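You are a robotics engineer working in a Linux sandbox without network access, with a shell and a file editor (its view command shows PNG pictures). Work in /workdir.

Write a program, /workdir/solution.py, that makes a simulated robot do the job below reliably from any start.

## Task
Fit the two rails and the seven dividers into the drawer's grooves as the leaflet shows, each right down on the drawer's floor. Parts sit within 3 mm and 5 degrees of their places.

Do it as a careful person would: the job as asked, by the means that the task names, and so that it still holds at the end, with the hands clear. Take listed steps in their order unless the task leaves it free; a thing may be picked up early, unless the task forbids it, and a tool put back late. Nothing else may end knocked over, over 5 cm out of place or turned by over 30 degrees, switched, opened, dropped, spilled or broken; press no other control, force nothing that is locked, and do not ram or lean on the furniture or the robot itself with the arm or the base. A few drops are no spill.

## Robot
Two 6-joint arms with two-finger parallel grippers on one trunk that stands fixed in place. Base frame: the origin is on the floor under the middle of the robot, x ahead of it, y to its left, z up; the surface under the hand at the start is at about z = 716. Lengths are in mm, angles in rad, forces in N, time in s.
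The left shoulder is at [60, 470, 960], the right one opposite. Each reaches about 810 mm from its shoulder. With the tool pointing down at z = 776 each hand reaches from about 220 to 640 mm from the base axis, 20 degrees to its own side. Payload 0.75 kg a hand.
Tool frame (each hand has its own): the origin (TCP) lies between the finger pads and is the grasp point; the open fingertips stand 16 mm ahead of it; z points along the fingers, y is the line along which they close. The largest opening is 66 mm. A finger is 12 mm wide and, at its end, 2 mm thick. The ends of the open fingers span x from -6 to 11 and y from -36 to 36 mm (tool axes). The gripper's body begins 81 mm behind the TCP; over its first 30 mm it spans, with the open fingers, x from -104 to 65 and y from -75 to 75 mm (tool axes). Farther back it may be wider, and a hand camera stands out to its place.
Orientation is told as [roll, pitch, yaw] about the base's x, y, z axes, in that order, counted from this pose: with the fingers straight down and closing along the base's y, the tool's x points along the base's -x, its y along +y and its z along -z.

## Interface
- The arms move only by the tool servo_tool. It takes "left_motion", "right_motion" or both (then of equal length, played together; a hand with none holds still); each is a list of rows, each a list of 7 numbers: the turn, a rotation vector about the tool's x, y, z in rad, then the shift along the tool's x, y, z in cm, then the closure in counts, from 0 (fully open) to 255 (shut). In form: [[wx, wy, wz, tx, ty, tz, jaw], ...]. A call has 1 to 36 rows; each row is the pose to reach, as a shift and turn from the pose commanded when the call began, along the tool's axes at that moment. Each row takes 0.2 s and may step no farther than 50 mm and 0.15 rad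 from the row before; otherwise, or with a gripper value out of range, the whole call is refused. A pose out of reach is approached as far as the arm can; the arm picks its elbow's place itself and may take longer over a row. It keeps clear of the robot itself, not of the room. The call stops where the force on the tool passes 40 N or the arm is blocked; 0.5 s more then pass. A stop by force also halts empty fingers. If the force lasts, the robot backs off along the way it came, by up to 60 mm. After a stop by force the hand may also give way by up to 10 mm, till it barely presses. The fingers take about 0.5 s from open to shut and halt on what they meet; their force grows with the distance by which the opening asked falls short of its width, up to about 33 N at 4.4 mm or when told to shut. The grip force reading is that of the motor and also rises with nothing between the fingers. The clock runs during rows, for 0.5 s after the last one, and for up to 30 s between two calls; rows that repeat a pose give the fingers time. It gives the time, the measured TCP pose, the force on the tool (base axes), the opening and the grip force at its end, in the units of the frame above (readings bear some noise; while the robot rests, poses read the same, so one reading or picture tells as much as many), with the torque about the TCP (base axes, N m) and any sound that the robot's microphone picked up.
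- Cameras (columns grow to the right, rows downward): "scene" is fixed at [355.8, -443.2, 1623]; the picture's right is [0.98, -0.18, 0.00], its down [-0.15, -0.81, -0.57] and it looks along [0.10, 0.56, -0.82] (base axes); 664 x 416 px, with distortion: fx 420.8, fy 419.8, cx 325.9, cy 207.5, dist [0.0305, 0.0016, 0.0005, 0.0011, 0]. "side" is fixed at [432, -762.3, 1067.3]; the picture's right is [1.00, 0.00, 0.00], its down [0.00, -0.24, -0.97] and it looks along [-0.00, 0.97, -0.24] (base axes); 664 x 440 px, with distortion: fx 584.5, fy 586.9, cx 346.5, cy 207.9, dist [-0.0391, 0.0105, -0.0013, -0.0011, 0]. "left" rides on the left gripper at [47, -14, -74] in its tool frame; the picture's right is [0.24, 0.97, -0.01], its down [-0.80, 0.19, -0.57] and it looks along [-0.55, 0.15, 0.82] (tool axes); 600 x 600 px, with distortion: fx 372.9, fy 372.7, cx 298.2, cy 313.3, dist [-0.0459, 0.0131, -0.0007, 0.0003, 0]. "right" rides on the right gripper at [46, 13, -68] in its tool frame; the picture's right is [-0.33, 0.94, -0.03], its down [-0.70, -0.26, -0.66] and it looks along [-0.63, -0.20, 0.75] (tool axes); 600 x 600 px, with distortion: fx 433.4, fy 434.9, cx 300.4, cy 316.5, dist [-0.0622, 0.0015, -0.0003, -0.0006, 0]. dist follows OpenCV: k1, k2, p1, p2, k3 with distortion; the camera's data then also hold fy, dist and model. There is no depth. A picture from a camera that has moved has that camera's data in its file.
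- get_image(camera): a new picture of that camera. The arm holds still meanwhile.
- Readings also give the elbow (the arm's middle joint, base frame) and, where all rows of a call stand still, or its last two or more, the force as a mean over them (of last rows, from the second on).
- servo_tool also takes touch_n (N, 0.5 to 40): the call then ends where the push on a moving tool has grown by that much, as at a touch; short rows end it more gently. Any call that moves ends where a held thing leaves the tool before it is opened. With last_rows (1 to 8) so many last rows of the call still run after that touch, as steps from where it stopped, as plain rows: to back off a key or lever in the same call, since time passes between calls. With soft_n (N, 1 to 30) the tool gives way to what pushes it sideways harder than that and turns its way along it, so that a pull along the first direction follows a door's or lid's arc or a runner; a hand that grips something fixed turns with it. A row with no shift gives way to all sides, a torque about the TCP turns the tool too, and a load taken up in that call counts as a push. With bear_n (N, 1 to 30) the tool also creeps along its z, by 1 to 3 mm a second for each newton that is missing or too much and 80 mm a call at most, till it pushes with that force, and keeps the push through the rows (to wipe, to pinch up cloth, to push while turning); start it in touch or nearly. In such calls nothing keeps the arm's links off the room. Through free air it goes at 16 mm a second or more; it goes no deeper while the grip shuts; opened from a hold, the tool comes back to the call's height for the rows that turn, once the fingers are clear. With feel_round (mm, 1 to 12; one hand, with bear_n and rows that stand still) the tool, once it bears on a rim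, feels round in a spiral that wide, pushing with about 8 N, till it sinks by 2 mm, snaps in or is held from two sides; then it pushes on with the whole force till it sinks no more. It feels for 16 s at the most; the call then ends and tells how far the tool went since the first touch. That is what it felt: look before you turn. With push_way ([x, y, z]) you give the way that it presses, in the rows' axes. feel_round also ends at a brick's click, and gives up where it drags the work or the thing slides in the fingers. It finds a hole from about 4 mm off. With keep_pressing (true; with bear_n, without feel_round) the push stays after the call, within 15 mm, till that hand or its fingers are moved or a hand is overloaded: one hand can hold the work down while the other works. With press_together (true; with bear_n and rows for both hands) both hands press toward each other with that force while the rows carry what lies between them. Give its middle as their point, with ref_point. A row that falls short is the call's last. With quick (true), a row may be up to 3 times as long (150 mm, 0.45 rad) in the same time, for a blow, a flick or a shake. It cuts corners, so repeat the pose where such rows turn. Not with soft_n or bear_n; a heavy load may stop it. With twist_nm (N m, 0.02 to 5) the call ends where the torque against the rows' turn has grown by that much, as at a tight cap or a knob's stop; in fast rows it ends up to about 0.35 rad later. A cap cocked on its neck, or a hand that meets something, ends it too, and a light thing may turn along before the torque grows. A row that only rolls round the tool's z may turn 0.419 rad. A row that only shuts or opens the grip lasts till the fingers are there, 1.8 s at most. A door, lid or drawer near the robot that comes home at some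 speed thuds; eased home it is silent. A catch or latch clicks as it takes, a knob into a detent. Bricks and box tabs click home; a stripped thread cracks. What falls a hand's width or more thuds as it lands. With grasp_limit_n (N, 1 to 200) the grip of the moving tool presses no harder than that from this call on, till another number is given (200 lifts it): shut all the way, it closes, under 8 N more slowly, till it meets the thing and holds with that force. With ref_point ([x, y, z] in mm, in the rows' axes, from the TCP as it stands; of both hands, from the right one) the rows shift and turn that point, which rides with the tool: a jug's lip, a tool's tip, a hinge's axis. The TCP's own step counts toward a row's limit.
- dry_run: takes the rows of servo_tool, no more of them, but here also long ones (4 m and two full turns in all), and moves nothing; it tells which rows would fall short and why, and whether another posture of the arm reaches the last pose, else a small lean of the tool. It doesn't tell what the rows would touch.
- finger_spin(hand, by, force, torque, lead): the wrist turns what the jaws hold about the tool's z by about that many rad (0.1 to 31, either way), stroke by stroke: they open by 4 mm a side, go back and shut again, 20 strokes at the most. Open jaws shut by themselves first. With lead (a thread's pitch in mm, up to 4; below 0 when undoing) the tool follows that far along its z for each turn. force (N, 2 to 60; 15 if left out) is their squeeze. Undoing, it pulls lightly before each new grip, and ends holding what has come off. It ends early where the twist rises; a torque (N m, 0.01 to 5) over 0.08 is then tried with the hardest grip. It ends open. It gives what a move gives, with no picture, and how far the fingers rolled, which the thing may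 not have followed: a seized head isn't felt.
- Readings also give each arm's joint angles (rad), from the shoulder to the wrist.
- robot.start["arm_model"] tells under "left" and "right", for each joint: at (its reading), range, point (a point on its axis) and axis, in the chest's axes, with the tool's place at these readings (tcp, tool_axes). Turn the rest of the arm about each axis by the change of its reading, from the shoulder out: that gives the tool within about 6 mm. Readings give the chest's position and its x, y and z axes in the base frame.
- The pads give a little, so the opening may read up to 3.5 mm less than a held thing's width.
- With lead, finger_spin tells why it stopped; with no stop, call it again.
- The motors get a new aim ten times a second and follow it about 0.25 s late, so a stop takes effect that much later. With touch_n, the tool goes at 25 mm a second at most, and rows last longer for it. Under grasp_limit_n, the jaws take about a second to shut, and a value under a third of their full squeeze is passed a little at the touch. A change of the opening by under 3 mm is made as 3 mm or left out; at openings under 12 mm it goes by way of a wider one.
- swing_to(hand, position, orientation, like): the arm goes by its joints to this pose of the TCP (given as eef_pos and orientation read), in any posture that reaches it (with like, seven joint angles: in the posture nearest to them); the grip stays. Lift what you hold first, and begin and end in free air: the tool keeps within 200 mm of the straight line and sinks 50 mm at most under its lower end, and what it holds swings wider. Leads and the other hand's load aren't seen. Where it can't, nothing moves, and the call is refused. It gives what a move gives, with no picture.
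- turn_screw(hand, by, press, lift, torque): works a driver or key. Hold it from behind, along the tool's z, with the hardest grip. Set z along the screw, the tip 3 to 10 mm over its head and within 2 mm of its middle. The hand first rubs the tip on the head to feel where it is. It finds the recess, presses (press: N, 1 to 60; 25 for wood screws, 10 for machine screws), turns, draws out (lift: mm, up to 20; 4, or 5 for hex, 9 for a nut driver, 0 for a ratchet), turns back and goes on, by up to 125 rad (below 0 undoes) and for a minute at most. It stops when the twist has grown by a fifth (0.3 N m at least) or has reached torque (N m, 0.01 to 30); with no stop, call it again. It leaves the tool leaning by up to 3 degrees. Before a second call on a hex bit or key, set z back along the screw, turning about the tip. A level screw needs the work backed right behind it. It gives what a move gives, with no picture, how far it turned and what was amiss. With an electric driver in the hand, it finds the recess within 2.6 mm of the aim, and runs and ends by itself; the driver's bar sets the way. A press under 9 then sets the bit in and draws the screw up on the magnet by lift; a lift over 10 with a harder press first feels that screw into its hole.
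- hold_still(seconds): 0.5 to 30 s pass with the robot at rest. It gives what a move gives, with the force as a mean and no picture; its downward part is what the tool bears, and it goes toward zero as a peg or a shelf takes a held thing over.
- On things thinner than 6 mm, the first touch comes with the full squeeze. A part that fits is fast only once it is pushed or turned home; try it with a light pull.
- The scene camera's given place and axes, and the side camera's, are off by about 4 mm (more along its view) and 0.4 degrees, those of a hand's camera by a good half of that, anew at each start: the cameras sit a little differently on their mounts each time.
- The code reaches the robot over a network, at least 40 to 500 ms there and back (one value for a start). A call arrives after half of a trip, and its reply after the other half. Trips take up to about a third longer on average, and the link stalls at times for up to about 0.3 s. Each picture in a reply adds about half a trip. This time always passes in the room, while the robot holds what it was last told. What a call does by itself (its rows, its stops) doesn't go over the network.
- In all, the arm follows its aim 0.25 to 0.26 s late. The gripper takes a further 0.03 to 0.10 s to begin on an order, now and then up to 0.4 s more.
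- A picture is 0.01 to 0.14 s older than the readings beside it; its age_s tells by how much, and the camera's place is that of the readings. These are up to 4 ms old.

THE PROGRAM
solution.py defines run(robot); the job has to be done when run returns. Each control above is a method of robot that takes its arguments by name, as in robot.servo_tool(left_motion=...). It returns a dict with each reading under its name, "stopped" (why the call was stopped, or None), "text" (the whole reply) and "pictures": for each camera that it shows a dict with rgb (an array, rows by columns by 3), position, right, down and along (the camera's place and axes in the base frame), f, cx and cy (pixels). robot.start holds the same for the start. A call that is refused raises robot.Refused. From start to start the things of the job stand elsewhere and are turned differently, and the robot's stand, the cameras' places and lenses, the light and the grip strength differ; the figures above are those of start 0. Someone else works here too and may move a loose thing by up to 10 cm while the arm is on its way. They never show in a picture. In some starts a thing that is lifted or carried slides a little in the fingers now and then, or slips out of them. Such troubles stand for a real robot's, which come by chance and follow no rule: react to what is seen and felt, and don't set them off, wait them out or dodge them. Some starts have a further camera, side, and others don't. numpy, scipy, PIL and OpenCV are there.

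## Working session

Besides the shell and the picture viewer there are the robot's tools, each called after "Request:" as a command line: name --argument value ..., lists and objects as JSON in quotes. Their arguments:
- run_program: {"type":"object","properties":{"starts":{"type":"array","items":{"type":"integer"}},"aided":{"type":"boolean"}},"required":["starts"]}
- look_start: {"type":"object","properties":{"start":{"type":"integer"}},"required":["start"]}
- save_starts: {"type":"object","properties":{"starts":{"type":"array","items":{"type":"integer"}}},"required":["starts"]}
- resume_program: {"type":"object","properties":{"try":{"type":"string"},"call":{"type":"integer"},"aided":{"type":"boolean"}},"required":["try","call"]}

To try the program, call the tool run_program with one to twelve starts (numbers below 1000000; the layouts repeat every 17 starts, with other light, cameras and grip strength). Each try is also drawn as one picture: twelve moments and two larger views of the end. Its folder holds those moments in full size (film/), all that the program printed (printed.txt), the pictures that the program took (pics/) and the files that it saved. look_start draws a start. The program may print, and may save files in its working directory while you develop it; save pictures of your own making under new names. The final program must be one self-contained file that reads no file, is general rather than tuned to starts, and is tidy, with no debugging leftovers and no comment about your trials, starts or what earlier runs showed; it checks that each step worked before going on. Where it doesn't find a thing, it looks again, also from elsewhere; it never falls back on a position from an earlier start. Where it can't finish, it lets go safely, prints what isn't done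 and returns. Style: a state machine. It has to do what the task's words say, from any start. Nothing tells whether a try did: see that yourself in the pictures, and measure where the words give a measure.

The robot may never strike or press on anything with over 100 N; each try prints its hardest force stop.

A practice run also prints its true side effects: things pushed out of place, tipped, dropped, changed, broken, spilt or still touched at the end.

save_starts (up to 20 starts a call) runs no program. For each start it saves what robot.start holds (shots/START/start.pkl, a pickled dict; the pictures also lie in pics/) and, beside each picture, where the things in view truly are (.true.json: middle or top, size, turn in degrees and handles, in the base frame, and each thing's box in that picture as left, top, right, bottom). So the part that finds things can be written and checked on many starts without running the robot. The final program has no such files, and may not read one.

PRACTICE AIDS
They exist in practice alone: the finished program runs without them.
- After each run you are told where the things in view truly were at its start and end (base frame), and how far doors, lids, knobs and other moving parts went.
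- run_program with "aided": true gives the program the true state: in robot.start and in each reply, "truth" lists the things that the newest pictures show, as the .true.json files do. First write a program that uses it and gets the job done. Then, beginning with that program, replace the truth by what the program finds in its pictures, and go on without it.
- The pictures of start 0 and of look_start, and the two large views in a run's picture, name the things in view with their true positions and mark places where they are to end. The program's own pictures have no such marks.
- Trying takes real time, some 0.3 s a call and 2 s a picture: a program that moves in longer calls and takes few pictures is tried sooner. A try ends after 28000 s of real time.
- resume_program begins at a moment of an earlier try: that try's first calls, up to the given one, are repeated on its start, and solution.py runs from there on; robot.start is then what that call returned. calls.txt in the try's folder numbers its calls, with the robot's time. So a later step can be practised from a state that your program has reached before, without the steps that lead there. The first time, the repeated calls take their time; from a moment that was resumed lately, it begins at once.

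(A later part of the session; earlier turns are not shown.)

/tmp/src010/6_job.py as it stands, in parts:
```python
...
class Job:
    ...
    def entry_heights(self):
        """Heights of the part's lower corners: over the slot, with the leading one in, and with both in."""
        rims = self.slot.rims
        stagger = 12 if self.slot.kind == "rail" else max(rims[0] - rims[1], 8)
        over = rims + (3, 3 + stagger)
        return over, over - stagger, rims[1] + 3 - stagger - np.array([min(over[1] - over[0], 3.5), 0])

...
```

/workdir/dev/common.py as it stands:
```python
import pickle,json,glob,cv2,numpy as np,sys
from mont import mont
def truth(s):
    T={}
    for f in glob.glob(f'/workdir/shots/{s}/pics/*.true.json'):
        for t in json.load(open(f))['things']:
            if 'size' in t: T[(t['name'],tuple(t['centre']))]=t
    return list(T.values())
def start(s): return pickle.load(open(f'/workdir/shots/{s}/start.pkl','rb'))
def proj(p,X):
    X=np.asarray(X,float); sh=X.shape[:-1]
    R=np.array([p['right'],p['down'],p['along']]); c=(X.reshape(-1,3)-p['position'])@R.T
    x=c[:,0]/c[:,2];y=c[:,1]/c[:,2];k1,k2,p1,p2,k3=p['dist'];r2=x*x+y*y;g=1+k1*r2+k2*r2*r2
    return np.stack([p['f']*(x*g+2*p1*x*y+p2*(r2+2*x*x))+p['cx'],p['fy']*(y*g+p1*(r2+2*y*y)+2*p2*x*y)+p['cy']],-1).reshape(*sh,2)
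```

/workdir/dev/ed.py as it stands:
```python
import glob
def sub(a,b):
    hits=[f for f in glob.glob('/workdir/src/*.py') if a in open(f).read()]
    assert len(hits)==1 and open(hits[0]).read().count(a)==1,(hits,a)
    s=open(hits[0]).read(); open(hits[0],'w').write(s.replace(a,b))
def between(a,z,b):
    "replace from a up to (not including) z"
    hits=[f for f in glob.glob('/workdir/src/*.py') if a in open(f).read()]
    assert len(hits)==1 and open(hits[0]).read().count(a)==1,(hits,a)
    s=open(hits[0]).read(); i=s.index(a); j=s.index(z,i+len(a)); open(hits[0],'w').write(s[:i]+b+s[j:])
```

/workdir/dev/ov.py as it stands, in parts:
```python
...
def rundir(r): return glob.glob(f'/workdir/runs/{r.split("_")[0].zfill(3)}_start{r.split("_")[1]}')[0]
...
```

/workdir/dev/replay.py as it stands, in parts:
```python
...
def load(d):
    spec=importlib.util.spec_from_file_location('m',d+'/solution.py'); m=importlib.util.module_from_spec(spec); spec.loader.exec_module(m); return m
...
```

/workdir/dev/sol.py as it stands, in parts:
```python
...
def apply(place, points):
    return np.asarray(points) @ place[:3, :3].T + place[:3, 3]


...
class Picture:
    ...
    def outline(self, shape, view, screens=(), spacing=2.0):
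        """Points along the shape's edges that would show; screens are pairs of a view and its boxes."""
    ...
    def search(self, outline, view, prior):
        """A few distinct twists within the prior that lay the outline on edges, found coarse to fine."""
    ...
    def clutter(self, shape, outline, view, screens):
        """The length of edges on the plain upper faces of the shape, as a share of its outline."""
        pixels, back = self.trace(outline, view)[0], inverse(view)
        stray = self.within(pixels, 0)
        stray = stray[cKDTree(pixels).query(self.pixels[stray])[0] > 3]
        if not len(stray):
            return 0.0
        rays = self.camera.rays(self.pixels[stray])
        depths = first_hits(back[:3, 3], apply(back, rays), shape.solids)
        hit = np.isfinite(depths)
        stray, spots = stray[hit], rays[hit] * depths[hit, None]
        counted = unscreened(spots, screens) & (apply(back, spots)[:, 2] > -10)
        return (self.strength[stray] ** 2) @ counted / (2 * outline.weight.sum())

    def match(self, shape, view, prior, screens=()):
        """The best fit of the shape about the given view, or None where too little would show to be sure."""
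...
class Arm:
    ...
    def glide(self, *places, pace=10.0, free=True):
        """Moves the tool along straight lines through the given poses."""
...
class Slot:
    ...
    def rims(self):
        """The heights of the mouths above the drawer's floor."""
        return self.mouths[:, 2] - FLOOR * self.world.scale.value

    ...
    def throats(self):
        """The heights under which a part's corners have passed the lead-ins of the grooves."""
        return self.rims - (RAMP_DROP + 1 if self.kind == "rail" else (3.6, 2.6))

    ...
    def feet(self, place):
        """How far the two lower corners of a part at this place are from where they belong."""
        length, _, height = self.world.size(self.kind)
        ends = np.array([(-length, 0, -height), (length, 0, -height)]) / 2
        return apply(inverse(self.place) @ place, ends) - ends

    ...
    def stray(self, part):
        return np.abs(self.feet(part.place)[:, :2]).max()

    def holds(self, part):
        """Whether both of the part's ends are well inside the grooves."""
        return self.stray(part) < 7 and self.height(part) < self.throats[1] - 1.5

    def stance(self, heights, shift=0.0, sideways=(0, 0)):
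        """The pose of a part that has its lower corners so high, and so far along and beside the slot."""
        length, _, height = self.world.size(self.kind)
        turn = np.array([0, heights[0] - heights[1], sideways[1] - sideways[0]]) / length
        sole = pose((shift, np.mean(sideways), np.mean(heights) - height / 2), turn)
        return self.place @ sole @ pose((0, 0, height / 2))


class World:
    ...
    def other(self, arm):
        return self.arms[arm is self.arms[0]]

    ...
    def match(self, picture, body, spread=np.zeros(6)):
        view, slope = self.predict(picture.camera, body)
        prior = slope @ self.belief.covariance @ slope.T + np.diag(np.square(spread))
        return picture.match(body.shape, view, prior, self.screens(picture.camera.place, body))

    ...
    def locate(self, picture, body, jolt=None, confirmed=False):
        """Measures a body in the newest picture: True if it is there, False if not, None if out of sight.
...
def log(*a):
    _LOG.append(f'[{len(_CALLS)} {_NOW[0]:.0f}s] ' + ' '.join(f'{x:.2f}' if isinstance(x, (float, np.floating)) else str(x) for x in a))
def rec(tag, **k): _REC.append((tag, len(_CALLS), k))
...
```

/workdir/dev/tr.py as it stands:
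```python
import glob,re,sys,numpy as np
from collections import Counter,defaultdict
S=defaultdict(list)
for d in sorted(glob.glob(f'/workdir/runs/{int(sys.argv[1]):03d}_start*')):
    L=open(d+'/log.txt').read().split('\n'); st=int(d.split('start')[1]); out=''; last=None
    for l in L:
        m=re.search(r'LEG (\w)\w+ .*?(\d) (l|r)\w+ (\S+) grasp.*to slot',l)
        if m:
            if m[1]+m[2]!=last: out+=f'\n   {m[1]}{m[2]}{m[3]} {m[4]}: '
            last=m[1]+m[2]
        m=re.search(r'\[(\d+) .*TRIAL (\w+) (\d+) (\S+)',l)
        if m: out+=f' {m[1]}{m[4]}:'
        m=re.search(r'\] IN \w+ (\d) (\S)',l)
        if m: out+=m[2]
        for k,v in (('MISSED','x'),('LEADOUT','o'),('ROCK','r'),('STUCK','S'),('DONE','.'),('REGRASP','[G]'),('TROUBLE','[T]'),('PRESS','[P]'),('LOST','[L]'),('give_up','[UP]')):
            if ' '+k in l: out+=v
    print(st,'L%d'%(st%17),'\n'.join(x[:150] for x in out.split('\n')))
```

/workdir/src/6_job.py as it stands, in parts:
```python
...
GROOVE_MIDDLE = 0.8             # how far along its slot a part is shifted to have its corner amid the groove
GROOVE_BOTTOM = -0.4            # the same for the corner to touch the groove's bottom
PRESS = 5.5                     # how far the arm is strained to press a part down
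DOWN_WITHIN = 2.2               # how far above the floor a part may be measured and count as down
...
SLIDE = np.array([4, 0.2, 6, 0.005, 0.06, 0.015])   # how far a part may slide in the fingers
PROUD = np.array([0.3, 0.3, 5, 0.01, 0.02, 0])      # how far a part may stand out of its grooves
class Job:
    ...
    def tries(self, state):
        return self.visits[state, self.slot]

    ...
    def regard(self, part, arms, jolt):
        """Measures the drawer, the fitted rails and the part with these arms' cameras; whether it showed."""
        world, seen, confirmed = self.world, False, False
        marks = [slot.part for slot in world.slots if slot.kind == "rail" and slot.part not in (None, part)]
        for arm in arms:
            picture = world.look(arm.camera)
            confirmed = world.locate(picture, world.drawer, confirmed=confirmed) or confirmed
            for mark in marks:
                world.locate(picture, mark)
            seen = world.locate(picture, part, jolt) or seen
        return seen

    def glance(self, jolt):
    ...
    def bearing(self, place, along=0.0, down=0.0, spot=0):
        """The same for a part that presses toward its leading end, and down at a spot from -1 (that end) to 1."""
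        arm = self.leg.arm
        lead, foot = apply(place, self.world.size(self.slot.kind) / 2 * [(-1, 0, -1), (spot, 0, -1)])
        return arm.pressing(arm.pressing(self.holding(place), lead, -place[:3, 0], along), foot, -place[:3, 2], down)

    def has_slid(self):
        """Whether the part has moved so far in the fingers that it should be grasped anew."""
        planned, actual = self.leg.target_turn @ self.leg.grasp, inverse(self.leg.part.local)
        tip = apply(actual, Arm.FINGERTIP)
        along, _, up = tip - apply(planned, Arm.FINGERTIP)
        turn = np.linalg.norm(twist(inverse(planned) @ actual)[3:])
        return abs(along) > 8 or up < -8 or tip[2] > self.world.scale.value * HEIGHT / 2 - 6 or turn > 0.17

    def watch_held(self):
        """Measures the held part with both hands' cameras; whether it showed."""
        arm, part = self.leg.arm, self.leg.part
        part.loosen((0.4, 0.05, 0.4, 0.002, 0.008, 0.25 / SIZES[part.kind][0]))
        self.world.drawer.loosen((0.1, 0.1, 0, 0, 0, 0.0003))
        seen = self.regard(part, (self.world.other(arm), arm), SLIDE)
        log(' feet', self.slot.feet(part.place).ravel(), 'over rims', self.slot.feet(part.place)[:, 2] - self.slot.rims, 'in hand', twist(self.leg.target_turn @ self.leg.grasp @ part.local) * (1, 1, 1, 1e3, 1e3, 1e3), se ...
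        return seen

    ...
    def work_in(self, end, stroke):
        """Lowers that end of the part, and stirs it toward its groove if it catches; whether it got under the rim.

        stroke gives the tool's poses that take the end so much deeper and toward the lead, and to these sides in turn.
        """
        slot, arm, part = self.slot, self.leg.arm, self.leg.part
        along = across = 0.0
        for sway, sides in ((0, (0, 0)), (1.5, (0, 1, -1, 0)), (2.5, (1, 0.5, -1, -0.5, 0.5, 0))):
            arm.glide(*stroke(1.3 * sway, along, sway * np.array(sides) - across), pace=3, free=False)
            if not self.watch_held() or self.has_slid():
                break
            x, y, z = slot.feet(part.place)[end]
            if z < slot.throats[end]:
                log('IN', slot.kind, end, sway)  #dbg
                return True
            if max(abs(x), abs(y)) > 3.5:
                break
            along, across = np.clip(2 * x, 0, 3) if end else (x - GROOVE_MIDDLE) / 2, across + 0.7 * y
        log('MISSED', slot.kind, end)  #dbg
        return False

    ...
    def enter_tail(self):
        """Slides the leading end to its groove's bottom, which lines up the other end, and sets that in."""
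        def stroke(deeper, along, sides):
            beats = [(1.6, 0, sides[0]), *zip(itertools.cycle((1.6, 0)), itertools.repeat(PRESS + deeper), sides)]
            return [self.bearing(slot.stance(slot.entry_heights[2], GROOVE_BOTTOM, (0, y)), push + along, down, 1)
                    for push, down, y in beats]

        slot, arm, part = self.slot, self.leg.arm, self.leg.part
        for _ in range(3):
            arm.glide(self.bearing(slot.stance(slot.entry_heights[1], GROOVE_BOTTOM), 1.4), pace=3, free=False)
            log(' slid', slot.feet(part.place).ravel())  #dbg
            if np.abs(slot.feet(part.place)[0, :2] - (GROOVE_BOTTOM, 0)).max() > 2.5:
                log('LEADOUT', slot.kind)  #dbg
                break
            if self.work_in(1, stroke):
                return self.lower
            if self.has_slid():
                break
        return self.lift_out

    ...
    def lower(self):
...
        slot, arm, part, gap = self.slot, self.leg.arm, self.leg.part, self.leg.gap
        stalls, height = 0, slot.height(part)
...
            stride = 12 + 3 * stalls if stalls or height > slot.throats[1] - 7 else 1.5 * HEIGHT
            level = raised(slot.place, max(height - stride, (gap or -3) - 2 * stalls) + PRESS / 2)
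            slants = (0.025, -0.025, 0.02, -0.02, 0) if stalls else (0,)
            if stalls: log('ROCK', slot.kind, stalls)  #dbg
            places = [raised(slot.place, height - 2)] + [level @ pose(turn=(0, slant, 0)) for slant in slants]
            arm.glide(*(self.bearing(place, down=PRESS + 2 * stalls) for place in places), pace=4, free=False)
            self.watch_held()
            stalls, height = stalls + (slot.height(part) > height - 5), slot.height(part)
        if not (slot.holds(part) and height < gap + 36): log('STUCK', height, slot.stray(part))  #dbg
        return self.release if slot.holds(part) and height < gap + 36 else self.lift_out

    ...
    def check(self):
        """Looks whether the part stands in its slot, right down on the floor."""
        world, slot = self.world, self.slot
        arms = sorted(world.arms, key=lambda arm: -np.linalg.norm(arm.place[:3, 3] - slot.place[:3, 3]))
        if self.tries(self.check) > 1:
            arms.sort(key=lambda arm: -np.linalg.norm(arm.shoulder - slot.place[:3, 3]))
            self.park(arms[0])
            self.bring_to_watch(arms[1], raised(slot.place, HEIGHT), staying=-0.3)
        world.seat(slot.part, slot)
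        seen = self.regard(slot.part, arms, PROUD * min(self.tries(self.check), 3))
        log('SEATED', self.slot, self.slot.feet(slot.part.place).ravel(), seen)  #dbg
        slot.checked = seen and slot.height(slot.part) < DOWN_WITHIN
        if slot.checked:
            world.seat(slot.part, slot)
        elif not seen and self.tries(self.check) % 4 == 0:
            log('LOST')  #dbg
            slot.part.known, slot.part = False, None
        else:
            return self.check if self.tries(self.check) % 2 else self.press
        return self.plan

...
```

```bash
cd /workdir && cat > dev/tru.py <<'E'
from ov import *
np.set_printoptions(precision=1,suppress=True,linewidth=200)
d=rundir(sys.argv[1]); st,C=pickle.load(open(d+'/calls.pkl','rb')); R=pickle.load(open(d+'/rec.pkl','rb'))
for t,n,k in R:
    if t=='see' and k['parent']=='Arm' and int(sys.argv[2])<=n<=int(sys.argv[3]):
        T=[x for x in C[n-1][2].get('truth',[]) if 'divider' in x['name'] or 'rail' in x['name']]
        x=min(T,key=lambda x:np.linalg.norm(k['place'][:3,3]-x['centre'])); P=k['place']
        print(n,k['cam'],'sup %.2f n %d'%(k['sup'],k['n']),'est-true',P[:3,3]-x['centre'],'roll %.1f pitch %.1f'%(np.degrees(P[2,1]),np.degrees(P[2,0])),x['centre'],x['tilt'],x['foot_top_z'])
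E
./py dev/tru.py 21_231 736 748; ./lg 21 231 745 748 all | cut -c1-140;  ./py dev/tru.py 21_161 530 544; rm -f view/a.png; ./py dev/ov.py 21_231 743:m 747:m 748:m 21_161 536:m 540:m 541:m
```

```text
736 left sup 0.70 n 186 est-true [-1.  -0.1  0.6] roll 0.6 pitch 0.4 [608.0, -105.0, 827.0] 0 [802.0, 852.0]
737 right sup 0.61 n 445 est-true [-1.4  0.2  0.9] roll 0.4 pitch 0.5 [608.0, -105.0, 827.0] 0 [802.0, 852.0]
743 left sup 0.73 n 181 est-true [-1.   0.2  0. ] roll 0.3 pitch 0.2 [610.0, -106.0, 825.0] 0 [800.0, 850.0]
744 right sup 0.60 n 443 est-true [-1.2  0.9  0.2] roll 0.1 pitch 0.3 [610.0, -106.0, 825.0] 0 [800.0, 850.0]
748 right sup 0.47 n 392 est-true [-6.2  1.7 -0. ] roll 0.2 pitch -3.0 [609.0, -103.0, 815.0] 25 [775.0, 854.0]
[745 1330s] slid [-1.97 0.21 62.13 -1.97 -0.55 61.8 ]
[747 1333s] see left drawer n 642 sup 0.50 merit 0.50 [ 0.1 0.01 -0. 0.16 -0.36 0.03]
[747 1333s] see left rail n 314 sup 0.61 merit 0.55 [ 0.09 0.01 -0.04 0.1 0.04 0.23]
[747 1333s] see left rail n 222 sup 0.58 merit 0.56 [-0.05 -0.02 -0.02 0.18 0.11 -0.08]
[747 1333s] see left medium n 159 sup 0.05 merit -0.00 [-0.79 0.18 0.32 -0.17 2.51 -0.33]
[748 1333s] see right drawer n 1378 sup 0.48 merit 0.48 [ 0.14 0.14 -0.04 0.33 -0.54 0.37]
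[748 1333s] jolt medium 0.25 0.45 [ 4.31 0.01 1.9 2.36 63.04 3.12]
[748 1333s] see right medium n 392 sup 0.47 merit 0.45 [ 4.31 0.01 1.9 2.36 63.04 3.12]
[748 1333s] feet [ 6.01 -2. 44.83 5.9 -1.49 40.6 ] over rims [-15.31 -9.35] in hand [ 5.62 0.19 2.23 5.06 71.66 2.4 ] True
[748 1333s] IN medium 1 0
[748 1333s] STATE lower medium divider in groove 4
[748 1333s] STUCK 44.83 6.01
[748 1333s] STATE lift_out medium divider in groove 4
530 right sup 0.66 n 307 est-true [-3.3 -0.2 -0.1] roll -0.1 pitch 1.3 [487.0, 15.0, 829.0] 3 [803.0, 855.0]
536 left sup 0.37 n 218 est-true [-3.6  0.2 -0.2] roll 0.2 pitch 0.6 [487.0, 14.0, 820.0] 2 [795.0, 845.0]
537 right sup 0.70 n 305 est-true [-3.3  0.5 -0.5] roll 0.3 pitch 0.6 [487.0, 14.0, 820.0] 2 [795.0, 845.0]
540 left sup 0.38 n 194 est-true [-3.7  0.5 -0.3] roll 0.6 pitch 0.1 [488.0, 14.0, 813.0] 5 [786.0, 841.0]
541 right sup 0.66 n 299 est-true [-3.4  0.6 -0.7] roll 0.5 pitch 0.3 [488.0, 14.0, 813.0] 5 [786.0, 841.0]
543 left sup 0.51 n 183 est-true [-3.8 -0.4  0.6] roll 0.4 pitch 10.4 [489.0, 15.0, 809.0] 10 [779.0, 840.0]
544 right sup 0.66 n 315 est-true [-4.   0.1  0.2] roll 0.0 pitch 10.3 [489.0, 15.0, 809.0] 10 [779.0, 840.0]
```

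View /workdir/view/a.png

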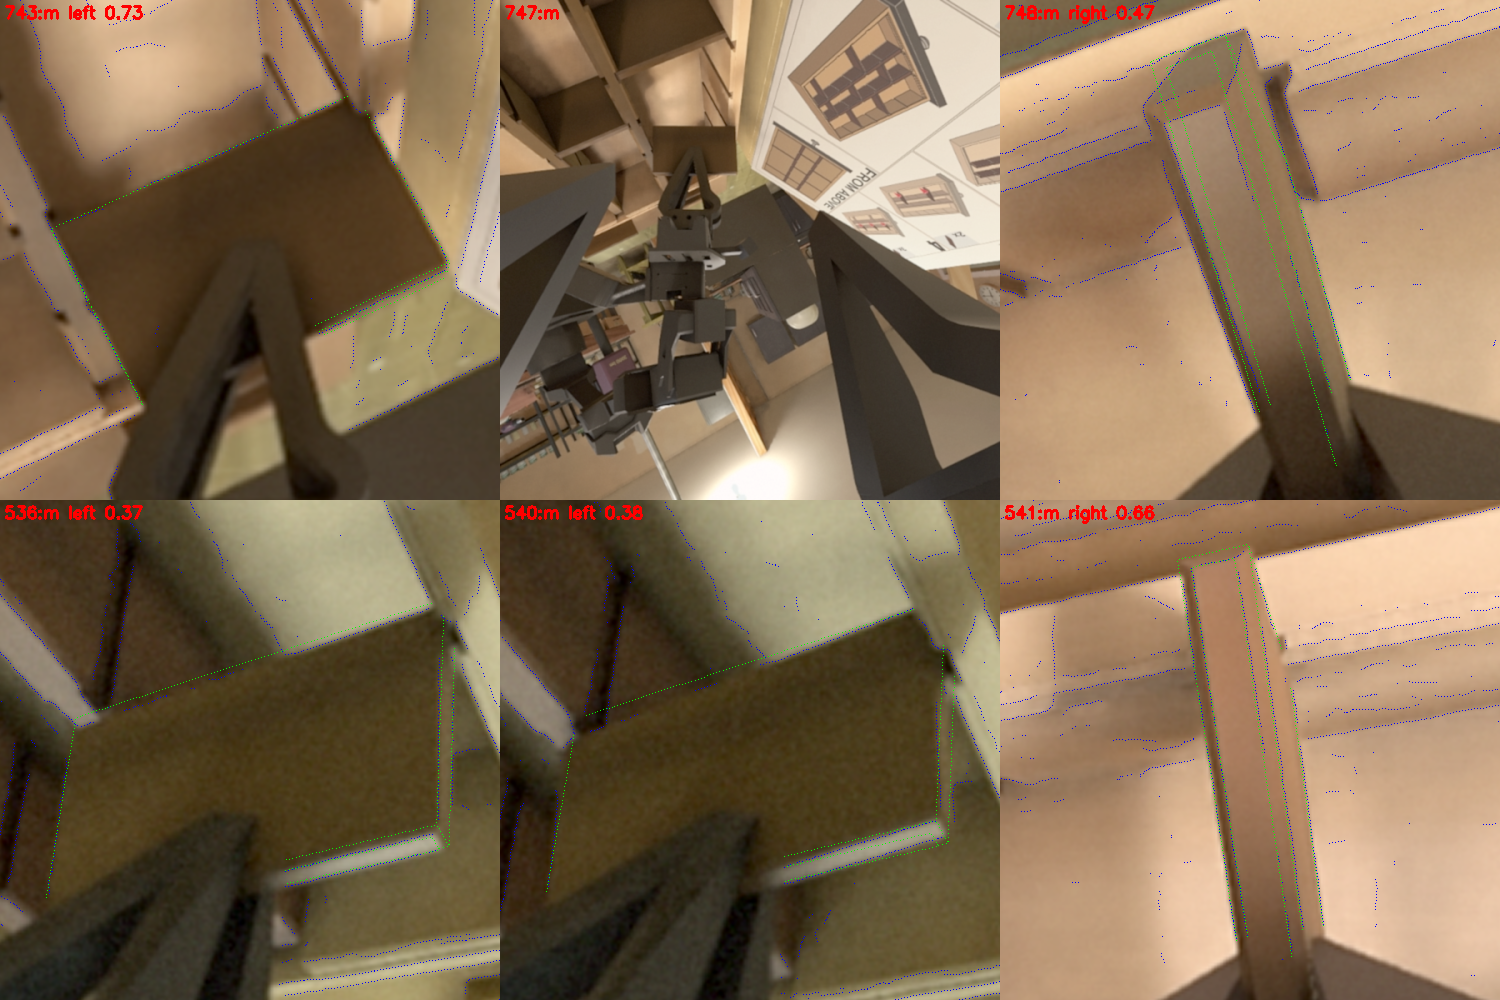

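```bash
cd /workdir && cat > dev/wm.py <<'E'
import re,glob,sys,numpy as np
from collections import Counter
N=Counter(); M=[]
for f in sorted(glob.glob('runs/0[12]*_start*/log.txt')):
    run=int(f.split('/')[1][:3])
    if run not in(12,14,19,21,22,23): continue
    L=open(f).read().split('\n'); state=''; buf=[]
    for l in L:
        m=re.match(r'\[(\d+) \S+ (.*)',l)
        if not m: continue
        n,t=int(m[1]),m[2]
        if t.startswith('STATE'): state=t.split()[1]; kind=t.split()[2]
        s=re.match(r'\s+see (\w+) (\w+) n (\d+) sup \S+ merit (\S+)',t)
        if s: buf.append((n,s[1],s[2],int(s[3]),float(s[4])))
        if t.startswith(' feet'):
            w=[b for b in buf if b[0]==n-1 and b[2]==kind]; h=[b for b in buf if b[0]==n and b[2]==kind]
            c=lambda x:'N' if not x else 'T' if x[-1][4]>=.24 else 'F'
            N[state,c(w)+c(h)]+=1
            if w: M.append(w[-1][4])
            if c(w)=='F' or c(h)=='F': print(f.split('/')[1],n,state,kind,w[-1][3:] if w else None,h[-1][3:] if h else None)
            buf=[]
print(sorted(N.items())); print(np.percentile(M,[1,2,5,10,50]))
E
./py dev/wm.py
```

```text
012_start104 167 lower long (63, 0.18) (293, 0.44)
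012_start104 293 lower short (69, 0.09) None
012_start104 318 lower short (49, 0.1) None
012_start104 339 lower short (62, 0.08) None
012_start104 358 lower short (49, -0.04) None
012_start105 408 lower medium (138, 0.67) (27, 0.03)
012_start105 456 lower medium (67, 0.23) (334, 0.7)
012_start111 289 lower short (33, -0.12) (113, 0.39)
012_start112 85 enter_lead rail (1092, 0.67) (270, 0.19)
012_start112 92 lower rail (900, 0.67) (267, 0.03)
012_start112 466 lower short (68, 0.29) (69, 0.16)
012_start113 382 lower short (26, 0.19) (192, 0.51)
012_start115 370 lower short (84, 0.06) (164, 0.61)
012_start115 467 lower medium (66, 0.1) (201, 0.4)
012_start115 509 lower medium (127, 0.21) (394, 0.68)
012_start116 305 lower short (71, 0.23) None
012_start117 239 lower short (55, 0.01) (158, 0.7)
012_start119 385 lower short (152, 0.71) (44, 0.2)
012_start119 388 lower short (154, 0.71) (42, 0.2)
012_start133 89 enter_lead rail (886, 0.57) (520, 0.04)
012_start133 93 enter_tail rail (905, 0.58) (497, -0.24)
012_start133 96 enter_tail rail (903, 0.6) (515, -0.17)
012_start133 99 enter_tail rail (905, 0.55) (518, -0.35)
012_start133 102 lower rail (726, 0.47) (502, 0.06)
012_start133 105 lower rail (716, 0.61) (500, 0.01)
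012_start135 108 carry rail (1076, 0.66) (462, 0.11)
012_start135 111 align rail (1142, 0.71) (465, 0.16)
012_start135 118 enter_lead rail (1126, 0.69) (461, 0.14)
012_start135 125 enter_tail rail (1154, 0.64) (460, 0.18)
012_start135 128 lower rail (932, 0.79) (473, 0.21)
014_start150 96 lower rail (1199, 0.51) (334, 0.05)
014_start151 272 lower short (25, 0.12) (186, 0.46)
014_start151 462 lower medium (98, 0.19) (393, 0.63)
014_start153 378 enter_lead short (168, 0.2) (193, 0.62)
014_start153 394 lower short (37, 0.05) (182, 0.55)
014_start155 220 lower long (73, 0.18) (287, 0.57)
014_start155 341 lower short (68, 0.19) None
014_start156 464 lower medium (77, 0.18) (348, 0.62)
014_start157 277 lower short (41, -0.1) (102, 0.57)
014_start158 364 lower short (55, 0.18) None
014_start159 290 lower short (85, 0.2) (141, 0.68)
014_start159 350 lower short (86, 0.59) (88, 0.2)
014_start159 447 lower medium (109, 0.29) (164, 0.22)
014_start163 351 lower short (46, 0.56) (58, 0.13)
019_start161 453 enter_tail medium (185, 0.14) (304, 0.7)
019_start161 456 enter_tail medium (162, 0.0) (260, 0.43)
019_start161 501 lower medium (78, 0.1) (26, 0.26)
019_start162 258 lower short (29, -0.06) (123, 0.48)
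019_start164 186 lower long (135, 0.23) (402, 0.56)
019_start164 208 lower long (157, 0.18) (342, 0.52)
019_start165 191 lower long (159, 0.46) (249, 0.19)
019_start165 287 lower short (37, 0.1) (107, 0.26)
019_start167 86 enter_lead rail (1190, 0.71) (338, 0.14)
019_start167 90 enter_tail rail (1136, 0.68) (335, 0.03)
019_start167 93 lower rail (1090, 0.62) (336, -0.01)
019_start167 358 lower short (60, 0.62) (68, 0.2)
019_start167 706 enter_tail medium (356, 0.26) (238, 0.14)
019_start183 323 lower short None (155, 0.21)
019_start184 78 carry rail (1281, 0.7) (474, -0.21)
019_start184 81 align rail (1155, 0.76) (467, -0.21)
019_start184 86 enter_lead rail (982, 0.77) (465, -0.21)
019_start184 90 enter_tail rail (929, 0.77) (465, 0.16)
019_start184 93 enter_tail rail (884, 0.73) (474, 0.14)
019_start184 96 lower rail (753, 0.73) (276, 0.18)
019_start184 103 lower rail (599, 0.58) (244, -0.16)
019_start184 106 lower rail (470, 0.77) (243, 0.01)
019_start184 109 lower rail (394, 0.79) (234, 0.04)
019_start197 253 lower long (76, 0.05) (283, 0.09)
019_start197 353 lower short (24, 0.33) (54, 0.2)
019_start197 396 lower short (79, 0.14) None
019_start201 103 lower rail (977, 0.49) (199, -0.39)
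019_start201 107 lower rail (1028, 0.54) (154, -0.72)
019_start201 151 lower rail (837, 0.61) (558, 0.22)
019_start201 154 lower rail (770, 0.52) (522, 0.22)
019_start201 158 lower rail (773, 0.51) (445, 0.09)
019_start201 161 lower rail (753, 0.48) (475, 0.17)
019_start201 427 lower long (64, 0.11) (332, 0.58)
019_start218 81 carry rail (1047, 0.69) (616, -0.01)
019_start218 84 align rail (1084, 0.67) (633, -0.05)
019_start218 91 enter_lead rail (1024, 0.7) (586, -0.02)
019_start218 95 enter_tail rail (939, 0.67) (599, 0.01)
019_start218 98 lower rail (913, 0.67) (610, -0.11)
019_start218 101 lower rail (723, 0.56) (615, 0.02)
019_start218 104 lower rail (704, 0.57) (620, -0.02)
019_start218 107 lower rail (702, 0.68) (602, 0.1)
021_start161 588 lower medium (59, -0.06) None
021_start161 612 lower medium (58, -0.07) (33, 0.63)
021_start161 635 lower medium (56, -0.03) (38, 0.36)
021_start161 655 lower medium (60, -0.07) (40, 0.5)
021_start161 675 lower medium (59, -0.05) (45, 0.4)
021_start167 116 enter_tail rail (1057, 0.63) (468, 0.22)
021_start167 119 lower rail (1008, 0.59) (463, 0.2)
021_start167 122 lower rail (858, 0.73) (464, 0.21)
021_start167 126 carry rail (1063, 0.67) (404, 0.16)
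021_start167 129 align rail (1160, 0.72) (405, 0.14)
021_start167 132 enter_lead rail (1079, 0.74) (411, 0.06)
021_start167 136 enter_tail rail (1051, 0.66) (399, 0.05)
021_start167 139 enter_tail rail (1057, 0.65) (410, 0.04)
021_start167 142 enter_tail rail (1055, 0.67) (410, -0.02)
021_start167 145 lower rail (999, 0.62) (405, -0.02)
021_start167 148 lower rail (853, 0.76) (404, 0.01)
021_start167 152 carry rail (1013, 0.7) (421, 0.08)
021_start167 155 align rail (1134, 0.7) (417, 0.09)
021_start167 160 enter_lead rail (1082, 0.74) (414, -0.0)
021_start167 164 enter_tail rail (1050, 0.68) (416, -0.05)
021_start167 167 enter_tail rail (1034, 0.65) (420, -0.04)
021_start167 170 lower rail (999, 0.61) (416, -0.06)
021_start167 173 lower rail (847, 0.75) (422, -0.08)
021_start201 78 carry rail (1188, 0.59) (526, 0.23)
021_start201 81 align rail (1108, 0.64) (509, 0.2)
021_start201 88 enter_lead rail (1053, 0.6) (499, 0.21)
021_start228 476 lower medium (130, 0.61) (29, 0.17)
021_start228 552 lower medium (131, 0.7) (20, 0.21)
021_start231 399 lower short (62, 0.31) (52, 0.15)
021_start231 748 enter_tail medium (159, -0.0) (392, 0.45)
021_start235 101 lower rail (796, 0.71) (388, 0.22)
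021_start235 119 lower rail (1006, 0.58) (406, 0.13)
021_start235 791 lower medium (126, 0.57) (21, 0.06)
021_start269 77 carry rail (994, 0.62) (399, -0.02)
021_start269 80 align rail (1067, 0.74) (391, -0.06)
021_start269 87 enter_lead rail (1042, 0.74) (388, -0.01)
021_start269 90 enter_lead rail (1030, 0.71) (386, -0.09)
021_start269 94 enter_tail rail (992, 0.67) (394, -0.09)
021_start269 97 lower rail (942, 0.66) (389, -0.15)
021_start269 100 lower rail (843, 0.71) (393, -0.02)
021_start269 104 carry rail (1007, 0.71) (387, -0.1)
021_start269 107 align rail (1056, 0.71) (384, -0.13)
021_start269 112 enter_lead rail (1034, 0.7) (379, -0.05)
021_start269 116 enter_tail rail (996, 0.69) (380, -0.11)
021_start269 119 lower rail (940, 0.66) (380, -0.15)
021_start269 122 lower rail (869, 0.71) (375, 0.03)
021_start269 126 carry rail (1062, 0.67) (382, -0.03)
021_start269 129 align rail (1060, 0.69) (378, -0.04)
021_start269 133 enter_lead rail (1032, 0.7) (373, -0.19)
021_start269 137 enter_tail rail (991, 0.7) (380, -0.12)
021_start269 140 lower rail (956, 0.65) (375, -0.15)
021_start269 143 lower rail (872, 0.68) (361, -0.01)
[(('align', 'TF'), 9), (('align', 'TT'), 556), (('carry', 'NT'), 1), (('carry', 'TF'), 9), (('carry', 'TT'), 558), (('enter_lead', 'FT'), 1), (('enter_lead', 'TF'), 13), (('enter_lead', 'TT'), 749), (('enter_tail', 'FT'), 3), (('enter_tail', 'TF'), 18), (('enter_tail', 'TT'), 675), (('lower', 'FF'), 1), (('lower', 'FN'), 9), (('lower', 'FT'), 25), (('lower', 'NF'), 1), (('lower', 'NT'), 3), (('lower', 'TF'), 48), (('lower', 'TN'), 62), (('lower', 'TT'), 761)]
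[0.2096 0.3    0.38   0.44   0.6   ]
```

```bash
cd /workdir && ./lg 21 167 136 142 all | grep "see right rail" | cut -c1-140;  ./lg 21 269 77 94 all | grep "see right rail"| cut -c1-140; ./lg 19 184 78 93 all | grep "see right rail"| cut -c1-140; rm -f view/a.png; ./py dev/ov.py 21_167 136 21_269 87 19_184 86
```

```text
[136 335s] see right rail n 399 sup 0.67 merit 0.05 [-0.08 0.43 -0.26 1.83 0.39 -1.03]
[139 341s] see right rail n 410 sup 0.66 merit 0.04 [-0.07 0.32 -0.08 1.73 0.65 -1.39]
[142 348s] see right rail n 410 sup 0.65 merit -0.02 [-0.03 0.36 0.15 2.61 1.17 -1.58]
[77 197s] see right rail n 399 sup 0.68 merit -0.02 [ 0.13 0.45 -0.2 2.57 0.54 0.23]
[80 202s] see right rail n 391 sup 0.66 merit -0.06 [ 0.18 0.55 0.13 1.35 0.98 -0.23]
[87 215s] see right rail n 388 sup 0.66 merit -0.01 [ 0.1 0.56 -0.05 1.19 0.62 -0.18]
[90 222s] see right rail n 386 sup 0.66 merit -0.09 [ 0.04 0.62 0.05 1.74 1.37 -1.06]
[94 228s] see right rail n 394 sup 0.68 merit -0.09 [-0.02 0.48 0.08 1.71 1.29 -1.23]
[78 213s] see right rail n 474 sup 0.58 merit -0.21 [-0.07 0.13 -0.13 0.38 -0.58 -1.24]
[81 218s] see right rail n 467 sup 0.60 merit -0.21 [0. 0.23 0.02 2.33 0.12 0.33]
[86 227s] see right rail n 465 sup 0.61 merit -0.21 [-0.07 0.31 -0.11 2.96 -0.01 0.32]
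[90 234s] see right rail n 465 sup 0.69 merit 0.16 [ 0.05 0.31 0. -1.67 1.04 -1.84]
[93 239s] see right rail n 474 sup 0.69 merit 0.14 [ 0.02 0.31 -0.24 -0.61 0.52 -1.42]
```

View /workdir/view/a.png

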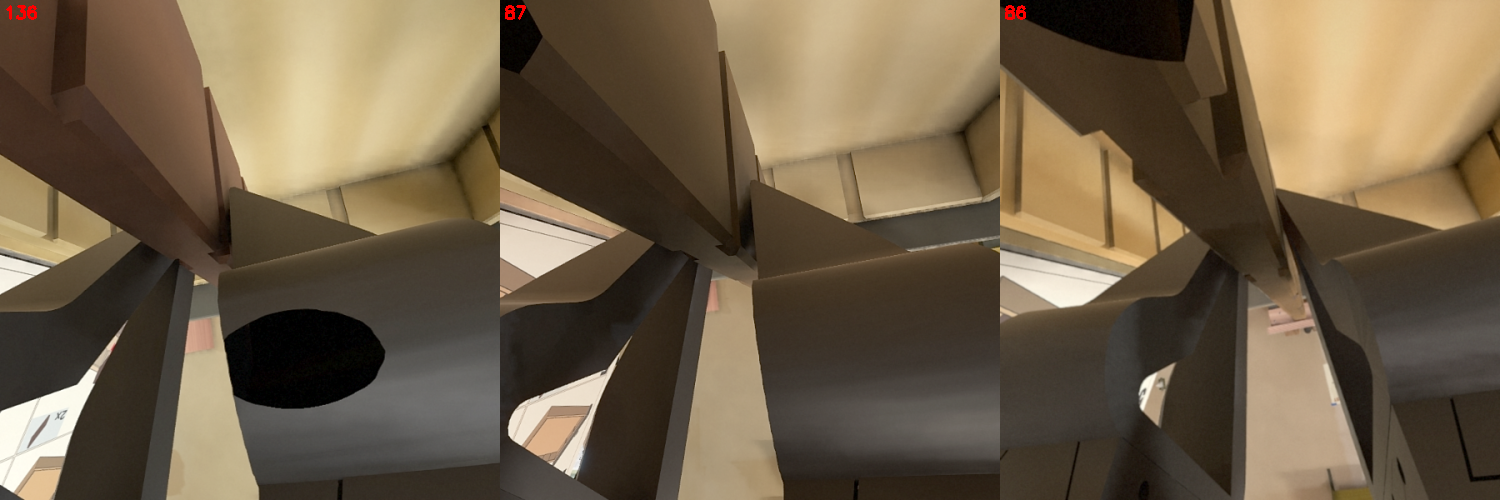

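```bash
cd /workdir && ./py - <<'E'
from ed import *
sub('''(apply(back, spots)[:, 2] > -10)
''','''(apply(back, spots)[:, 2] > -10) & (spots[:, 2] > 60)
''')
sub('''"""The length of edges on the plain upper faces of the shape, as a share of its outline."""''','''"""The length of edges on the shape's plain upper faces, but for the nearest, as a share of its outline."""''')
sub('PRESS = 5.5 ','PRESS = 5.0 ')
sub('''GROOVE_BOTTOM = -0.4 ''','''GROOVE_BRINK = 1.6              # the same for the corner to be barely inside it
GROOVE_BOTTOM = -0.4 ''')
sub('''with these arms' cameras; whether it showed."""
        world, seen, confirmed = self.world, False, False''','''with these arms' cameras; whether each showed it."""
        world, sightings, confirmed = self.world, [], False''')
sub('''            seen = world.locate(picture, part, jolt) or seen
        return seen
''','''            sightings.append(world.locate(picture, part, jolt))
        return sightings
''')
sub('''"""Measures the held part with both hands' cameras; whether it showed."""''','''"""Measures the held part with both hands' cameras; whether the watching one showed it."""''')
sub('seen = self.regard(part, (self.world.other(arm), arm), SLIDE)','seen, _ = self.regard(part, (self.world.other(arm), arm), SLIDE)')
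sub('seen = self.regard(slot.part, arms, PROUD * min(self.tries(self.check), 3))','seen = any(self.regard(slot.part, arms, PROUD * min(self.tries(self.check), 3)))')
sub('''            if z < slot.throats[end]:''','''            if z < slot.throats[end] and (end or x < GROOVE_BRINK + 0.5):''')
sub('''            if max(abs(x), abs(y)) > 3.5:''','''            if max(abs(x), abs(y)) > 4:''')
between('''        for _ in range(3):
            arm.glide(self.bearing(slot.stance(slot.entry_heights[1], GROOVE_BOTTOM), 1.4)''','''            if self.has_slid():
                break''','''        for sides in ((0,), (1.5, -1.5, 0), (-2, 2, 0)):
            stances = [slot.stance(slot.entry_heights[1], GROOVE_BOTTOM, (y, y)) for y in sides]
            arm.glide(*(self.bearing(stance, 1.4) for stance in stances), pace=3, free=False)
            log(' slid', slot.feet(part.place).ravel())  #dbg
            x, y, z = slot.feet(part.place)[0]
            if abs(y) > 3.5 or z > slot.rims[0] - 1.5:
                log('LEADOUT', slot.kind)  #dbg
                break
            if x >= GROOVE_BRINK: log('BLOCKED', slot.kind)  #dbg
            if x < GROOVE_BRINK and self.work_in(1, stroke):
                return self.lower
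''')
sub('''        while height > gap + 4 and stalls < 4 and slot.stray(part) < 4 and not self.has_slid():''','''        while height > gap + 4 + 6 * stalls and stalls < 4 and slot.stray(part) < 4 and not self.has_slid():''')
E
sed -i "s/('LEADOUT','o'),/('LEADOUT','o'),('BLOCKED','b'),/" dev/tr.py; grep -n "LEADOUT" dev/sm.py; ./build; sed -n '/def lower/,/def check/p' src/6_job.py
cat > dev/sl.py <<'E'
import re,glob,sys,numpy as np
from collections import defaultdict
D=defaultdict(list)
for f in sorted(glob.glob('runs/021_start*/log.txt')):
    L=[l for l in open(f).read().split('\n') if re.search(r'\] ( slid| feet|IN |MISSED|LEADOUT|STATE)',l)]
    for i,l in enumerate(L):
        if ' feet' in l:
            v=np.array(re.search(r'feet \[([^]]*)',l)[1].split(),float); o=np.array(re.search(r'rims \[([^]]*)',l)[1].split(),float); rim=v[2]-o[0]
        if 'STATE' in l: kind=l.split()[4]
        if ' slid' in l:
            s=np.array(re.search(r'slid \[([^]]*)',l)[1].split(),float)
            nxt=next(x for x in L[i+1:] if re.search(r'\] (IN |MISSED|LEADOUT)',x)).split('] ')[1]
            if s[2]-rim>-3.2 or s[0]>1.0 or abs(s[1])>1.8: print(f.split('/')[1],l.split()[0],kind,'x %.1f y %.1f z %.1f'%(s[0],s[1],s[2]-rim),nxt)
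E
./py dev/sl.py
```

```text
1876 solution.py
    def lower(self):
        """Slides the part down its grooves, a short way at first, and rocks it if it sticks."""
        slot, arm, part, gap = self.slot, self.leg.arm, self.leg.part, self.leg.gap
        stalls, height = 0, slot.height(part)
        while height > gap + 4 + 6 * stalls and stalls < 4 and slot.stray(part) < 4 and not self.has_slid():
            stride = 12 + 3 * stalls if stalls or height > slot.throats[1] - 7 else 1.5 * HEIGHT
            level = raised(slot.place, max(height - stride, (gap or -3) - 2 * stalls) + PRESS / 2)
            slants = (0.025, -0.025, 0.02, -0.02, 0) if stalls else (0,)
            if stalls: log('ROCK', slot.kind, stalls)  #dbg
            places = [raised(slot.place, height - 2)] + [level @ pose(turn=(0, slant, 0)) for slant in slants]
            arm.glide(*(self.bearing(place, down=PRESS + 2 * stalls) for place in places), pace=4, free=False)
            self.watch_held()
            stalls, height = stalls + (slot.height(part) > height - 5), slot.height(part)
        if not (slot.holds(part) and height < gap + 36): log('STUCK', height, slot.stray(part))  #dbg
        return self.release if slot.holds(part) and height < gap + 36 else self.lift_out

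    def release(self):
        """Leaves the part to its grooves."""
        self.world.seat(self.leg.part, self.slot)
        self.let_go()
        return self.check

    def check(self):
021_start161 [312 short x 2.8 y -2.2 z -5.6 LEADOUT short
021_start161 [538 medium x 1.7 y 1.6 z -7.9 IN medium 1 0
021_start161 [646 medium x -0.7 y -0.7 z -2.9 IN medium 1 0
021_start167 [612 medium x 1.6 y 2.3 z -5.9 MISSED medium 1
021_start180 [389 long x 2.0 y -2.9 z -2.2 LEADOUT long
021_start180 [568 medium x -0.7 y 0.4 z -3.1 IN medium 1 0
021_start180 [592 medium x -0.2 y 0.5 z -2.6 IN medium 1 0
021_start180 [616 medium x -0.1 y 0.7 z -2.7 MISSED medium 1
021_start180 [620 medium x 0.0 y -0.3 z -1.3 IN medium 1 0
021_start180 [647 medium x -0.6 y 0.6 z -1.9 IN medium 1 0
021_start180 [873 medium x -0.5 y 0.2 z -2.8 IN medium 1 0
021_start201 [331 long x 1.3 y 2.2 z -8.8 IN long 1 1.50
021_start201 [375 short x 0.4 y 0.3 z -3.1 IN short 1 0
021_start201 [400 short x -0.1 y 0.3 z -1.9 IN short 1 0
021_start201 [621 medium x -0.8 y 1.7 z -0.3 MISSED medium 1
021_start201 [625 medium x -3.1 y 0.6 z 1.5 LEADOUT medium
021_start201 [639 medium x -0.1 y -0.2 z -2.4 IN medium 1 0
021_start228 [108 rail x 3.2 y -0.2 z -12.1 LEADOUT rail
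021_start228 [121 rail x 2.9 y -2.7 z -11.2 LEADOUT rail
021_start228 [197 rail x -0.2 y -2.6 z -10.8 LEADOUT rail
021_start231 [310 long x 2.3 y -0.6 z -7.2 LEADOUT long
021_start231 [390 short x -0.1 y 1.5 z -2.8 IN short 1 0
021_start231 [745 medium x -2.0 y 0.2 z 2.0 IN medium 1 0
021_start235 [341 long x 1.5 y -0.2 z -4.9 IN long 1 0
021_start235 [362 long x 1.9 y -1.1 z -5.8 MISSED long 1
021_start235 [550 medium x 1.4 y 1.8 z -5.4 IN medium 1 1.50
021_start235 [609 medium x 3.6 y 7.6 z -1.1 LEADOUT medium
021_start235 [711 medium x 3.2 y 5.3 z -9.5 LEADOUT medium
021_start269 [238 rail x 1.0 y -0.9 z -10.6 IN rail 1 0
021_start269 [684 medium x 2.2 y -2.2 z -5.6 LEADOUT medium
```

```bash
cd /workdir && ./py - <<'E'
from ed import *
sub('''        while height > gap + 4 + 6 * stalls and stalls < 4 and slot.stray(part) < 4 and not self.has_slid():
''','''        while not slot.holds(part) or height > gap + 4 + 7 * stalls:
            if stalls > 3 or slot.stray(part) > 4 or self.has_slid():
                log('STUCK', height, slot.stray(part))  #dbg
                return self.lift_out
''')
sub('''        if not (slot.holds(part) and height < gap + 36): log('STUCK', height, slot.stray(part))  #dbg
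        return self.release if slot.holds(part) and height < gap + 36 else self.lift_out
''','''        return self.release
''')
sub('return self.stray(part) < 7 and','return self.stray(part) < 5 and')
E
./build && (timeout 550 ./py dev/mock.py 14 3 | tail -5); awk 'length>120 && !/#dbg/' src/*.py; cat dev/sm.py
```

```text
1878 solution.py
14: All parts are fitted.
   779 s cpu 28 r2l2.50D r2r0.92 r1l1.89D r1r0.29 l2r1.72D l2l0.19 l5r0.02 s1r2.39D s1l0.88 s3r2.78s24 s5r0.10 m2r6.30D m2l4.77s36 m4r3.43s28
3: All parts are fitted.
   735 s cpu 29 r2l1.73D r2r0.21 r1l0.50 l2r1.29 l5r0.05 s1r1.70D s1l0.19 s3r0.53 s5r0.02 m2r3.29D m2l1.75s12 m4r0.28
"summary of logs: ./py dev/sm.py 10"
import sys,glob,re,collections,numpy as np
C=collections.Counter(); S=collections.defaultdict(list)
for d in sorted(sum([glob.glob(f'runs/{a.zfill(3)}_*') for a in sys.argv[1:]],[])):
    L=open(d+'/log.txt').read().split('\n'); ev=[]
    for l in L:
        m=re.match(r'\[(\d+) \d+s\] +(\w+) ?(.*)',l)
        if not m: continue
        n,k,r=m.groups()
        if k=='IN': C[r]+=1
        elif k=='see': w=r.split(); S[w[1]].append(float(w[7]))
        elif k=='SEATED':
            f=np.array(re.search(r'\[(.*)\]',r)[1].split(),float)
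            if max(abs(f[2]),abs(f[5]))>1.5 or not r.endswith('True'): ev.append(f'{n}:SEAT({f[2]:.1f},{f[5]:.1f},{r.split()[-1]})')
        elif k=='feet' and not r.endswith('True'): ev.append(f'{n}:blind')
        elif k.isupper() and k not in('STATE','LEG','CAL','FINGERS') or k=='Traceback': ev.append(f'{n}:{k} {r[:40]}')
    print(d[5:],L[-2],'|','; '.join(ev)[:900])
print(sorted(C.items()))
for k,v in S.items(): print(k,np.histogram(v,np.arange(0,1.01,.05))[0])
```

```bash
cd /workdir && ./build && rm -rf dev/src_022 && cp -r src dev/src_022 && df -h /workdir | tail -1 && du -sh runs
```

```text
1878 solution.py
/dev/vda        252G   15G   68G  18% /
12G	runs
```

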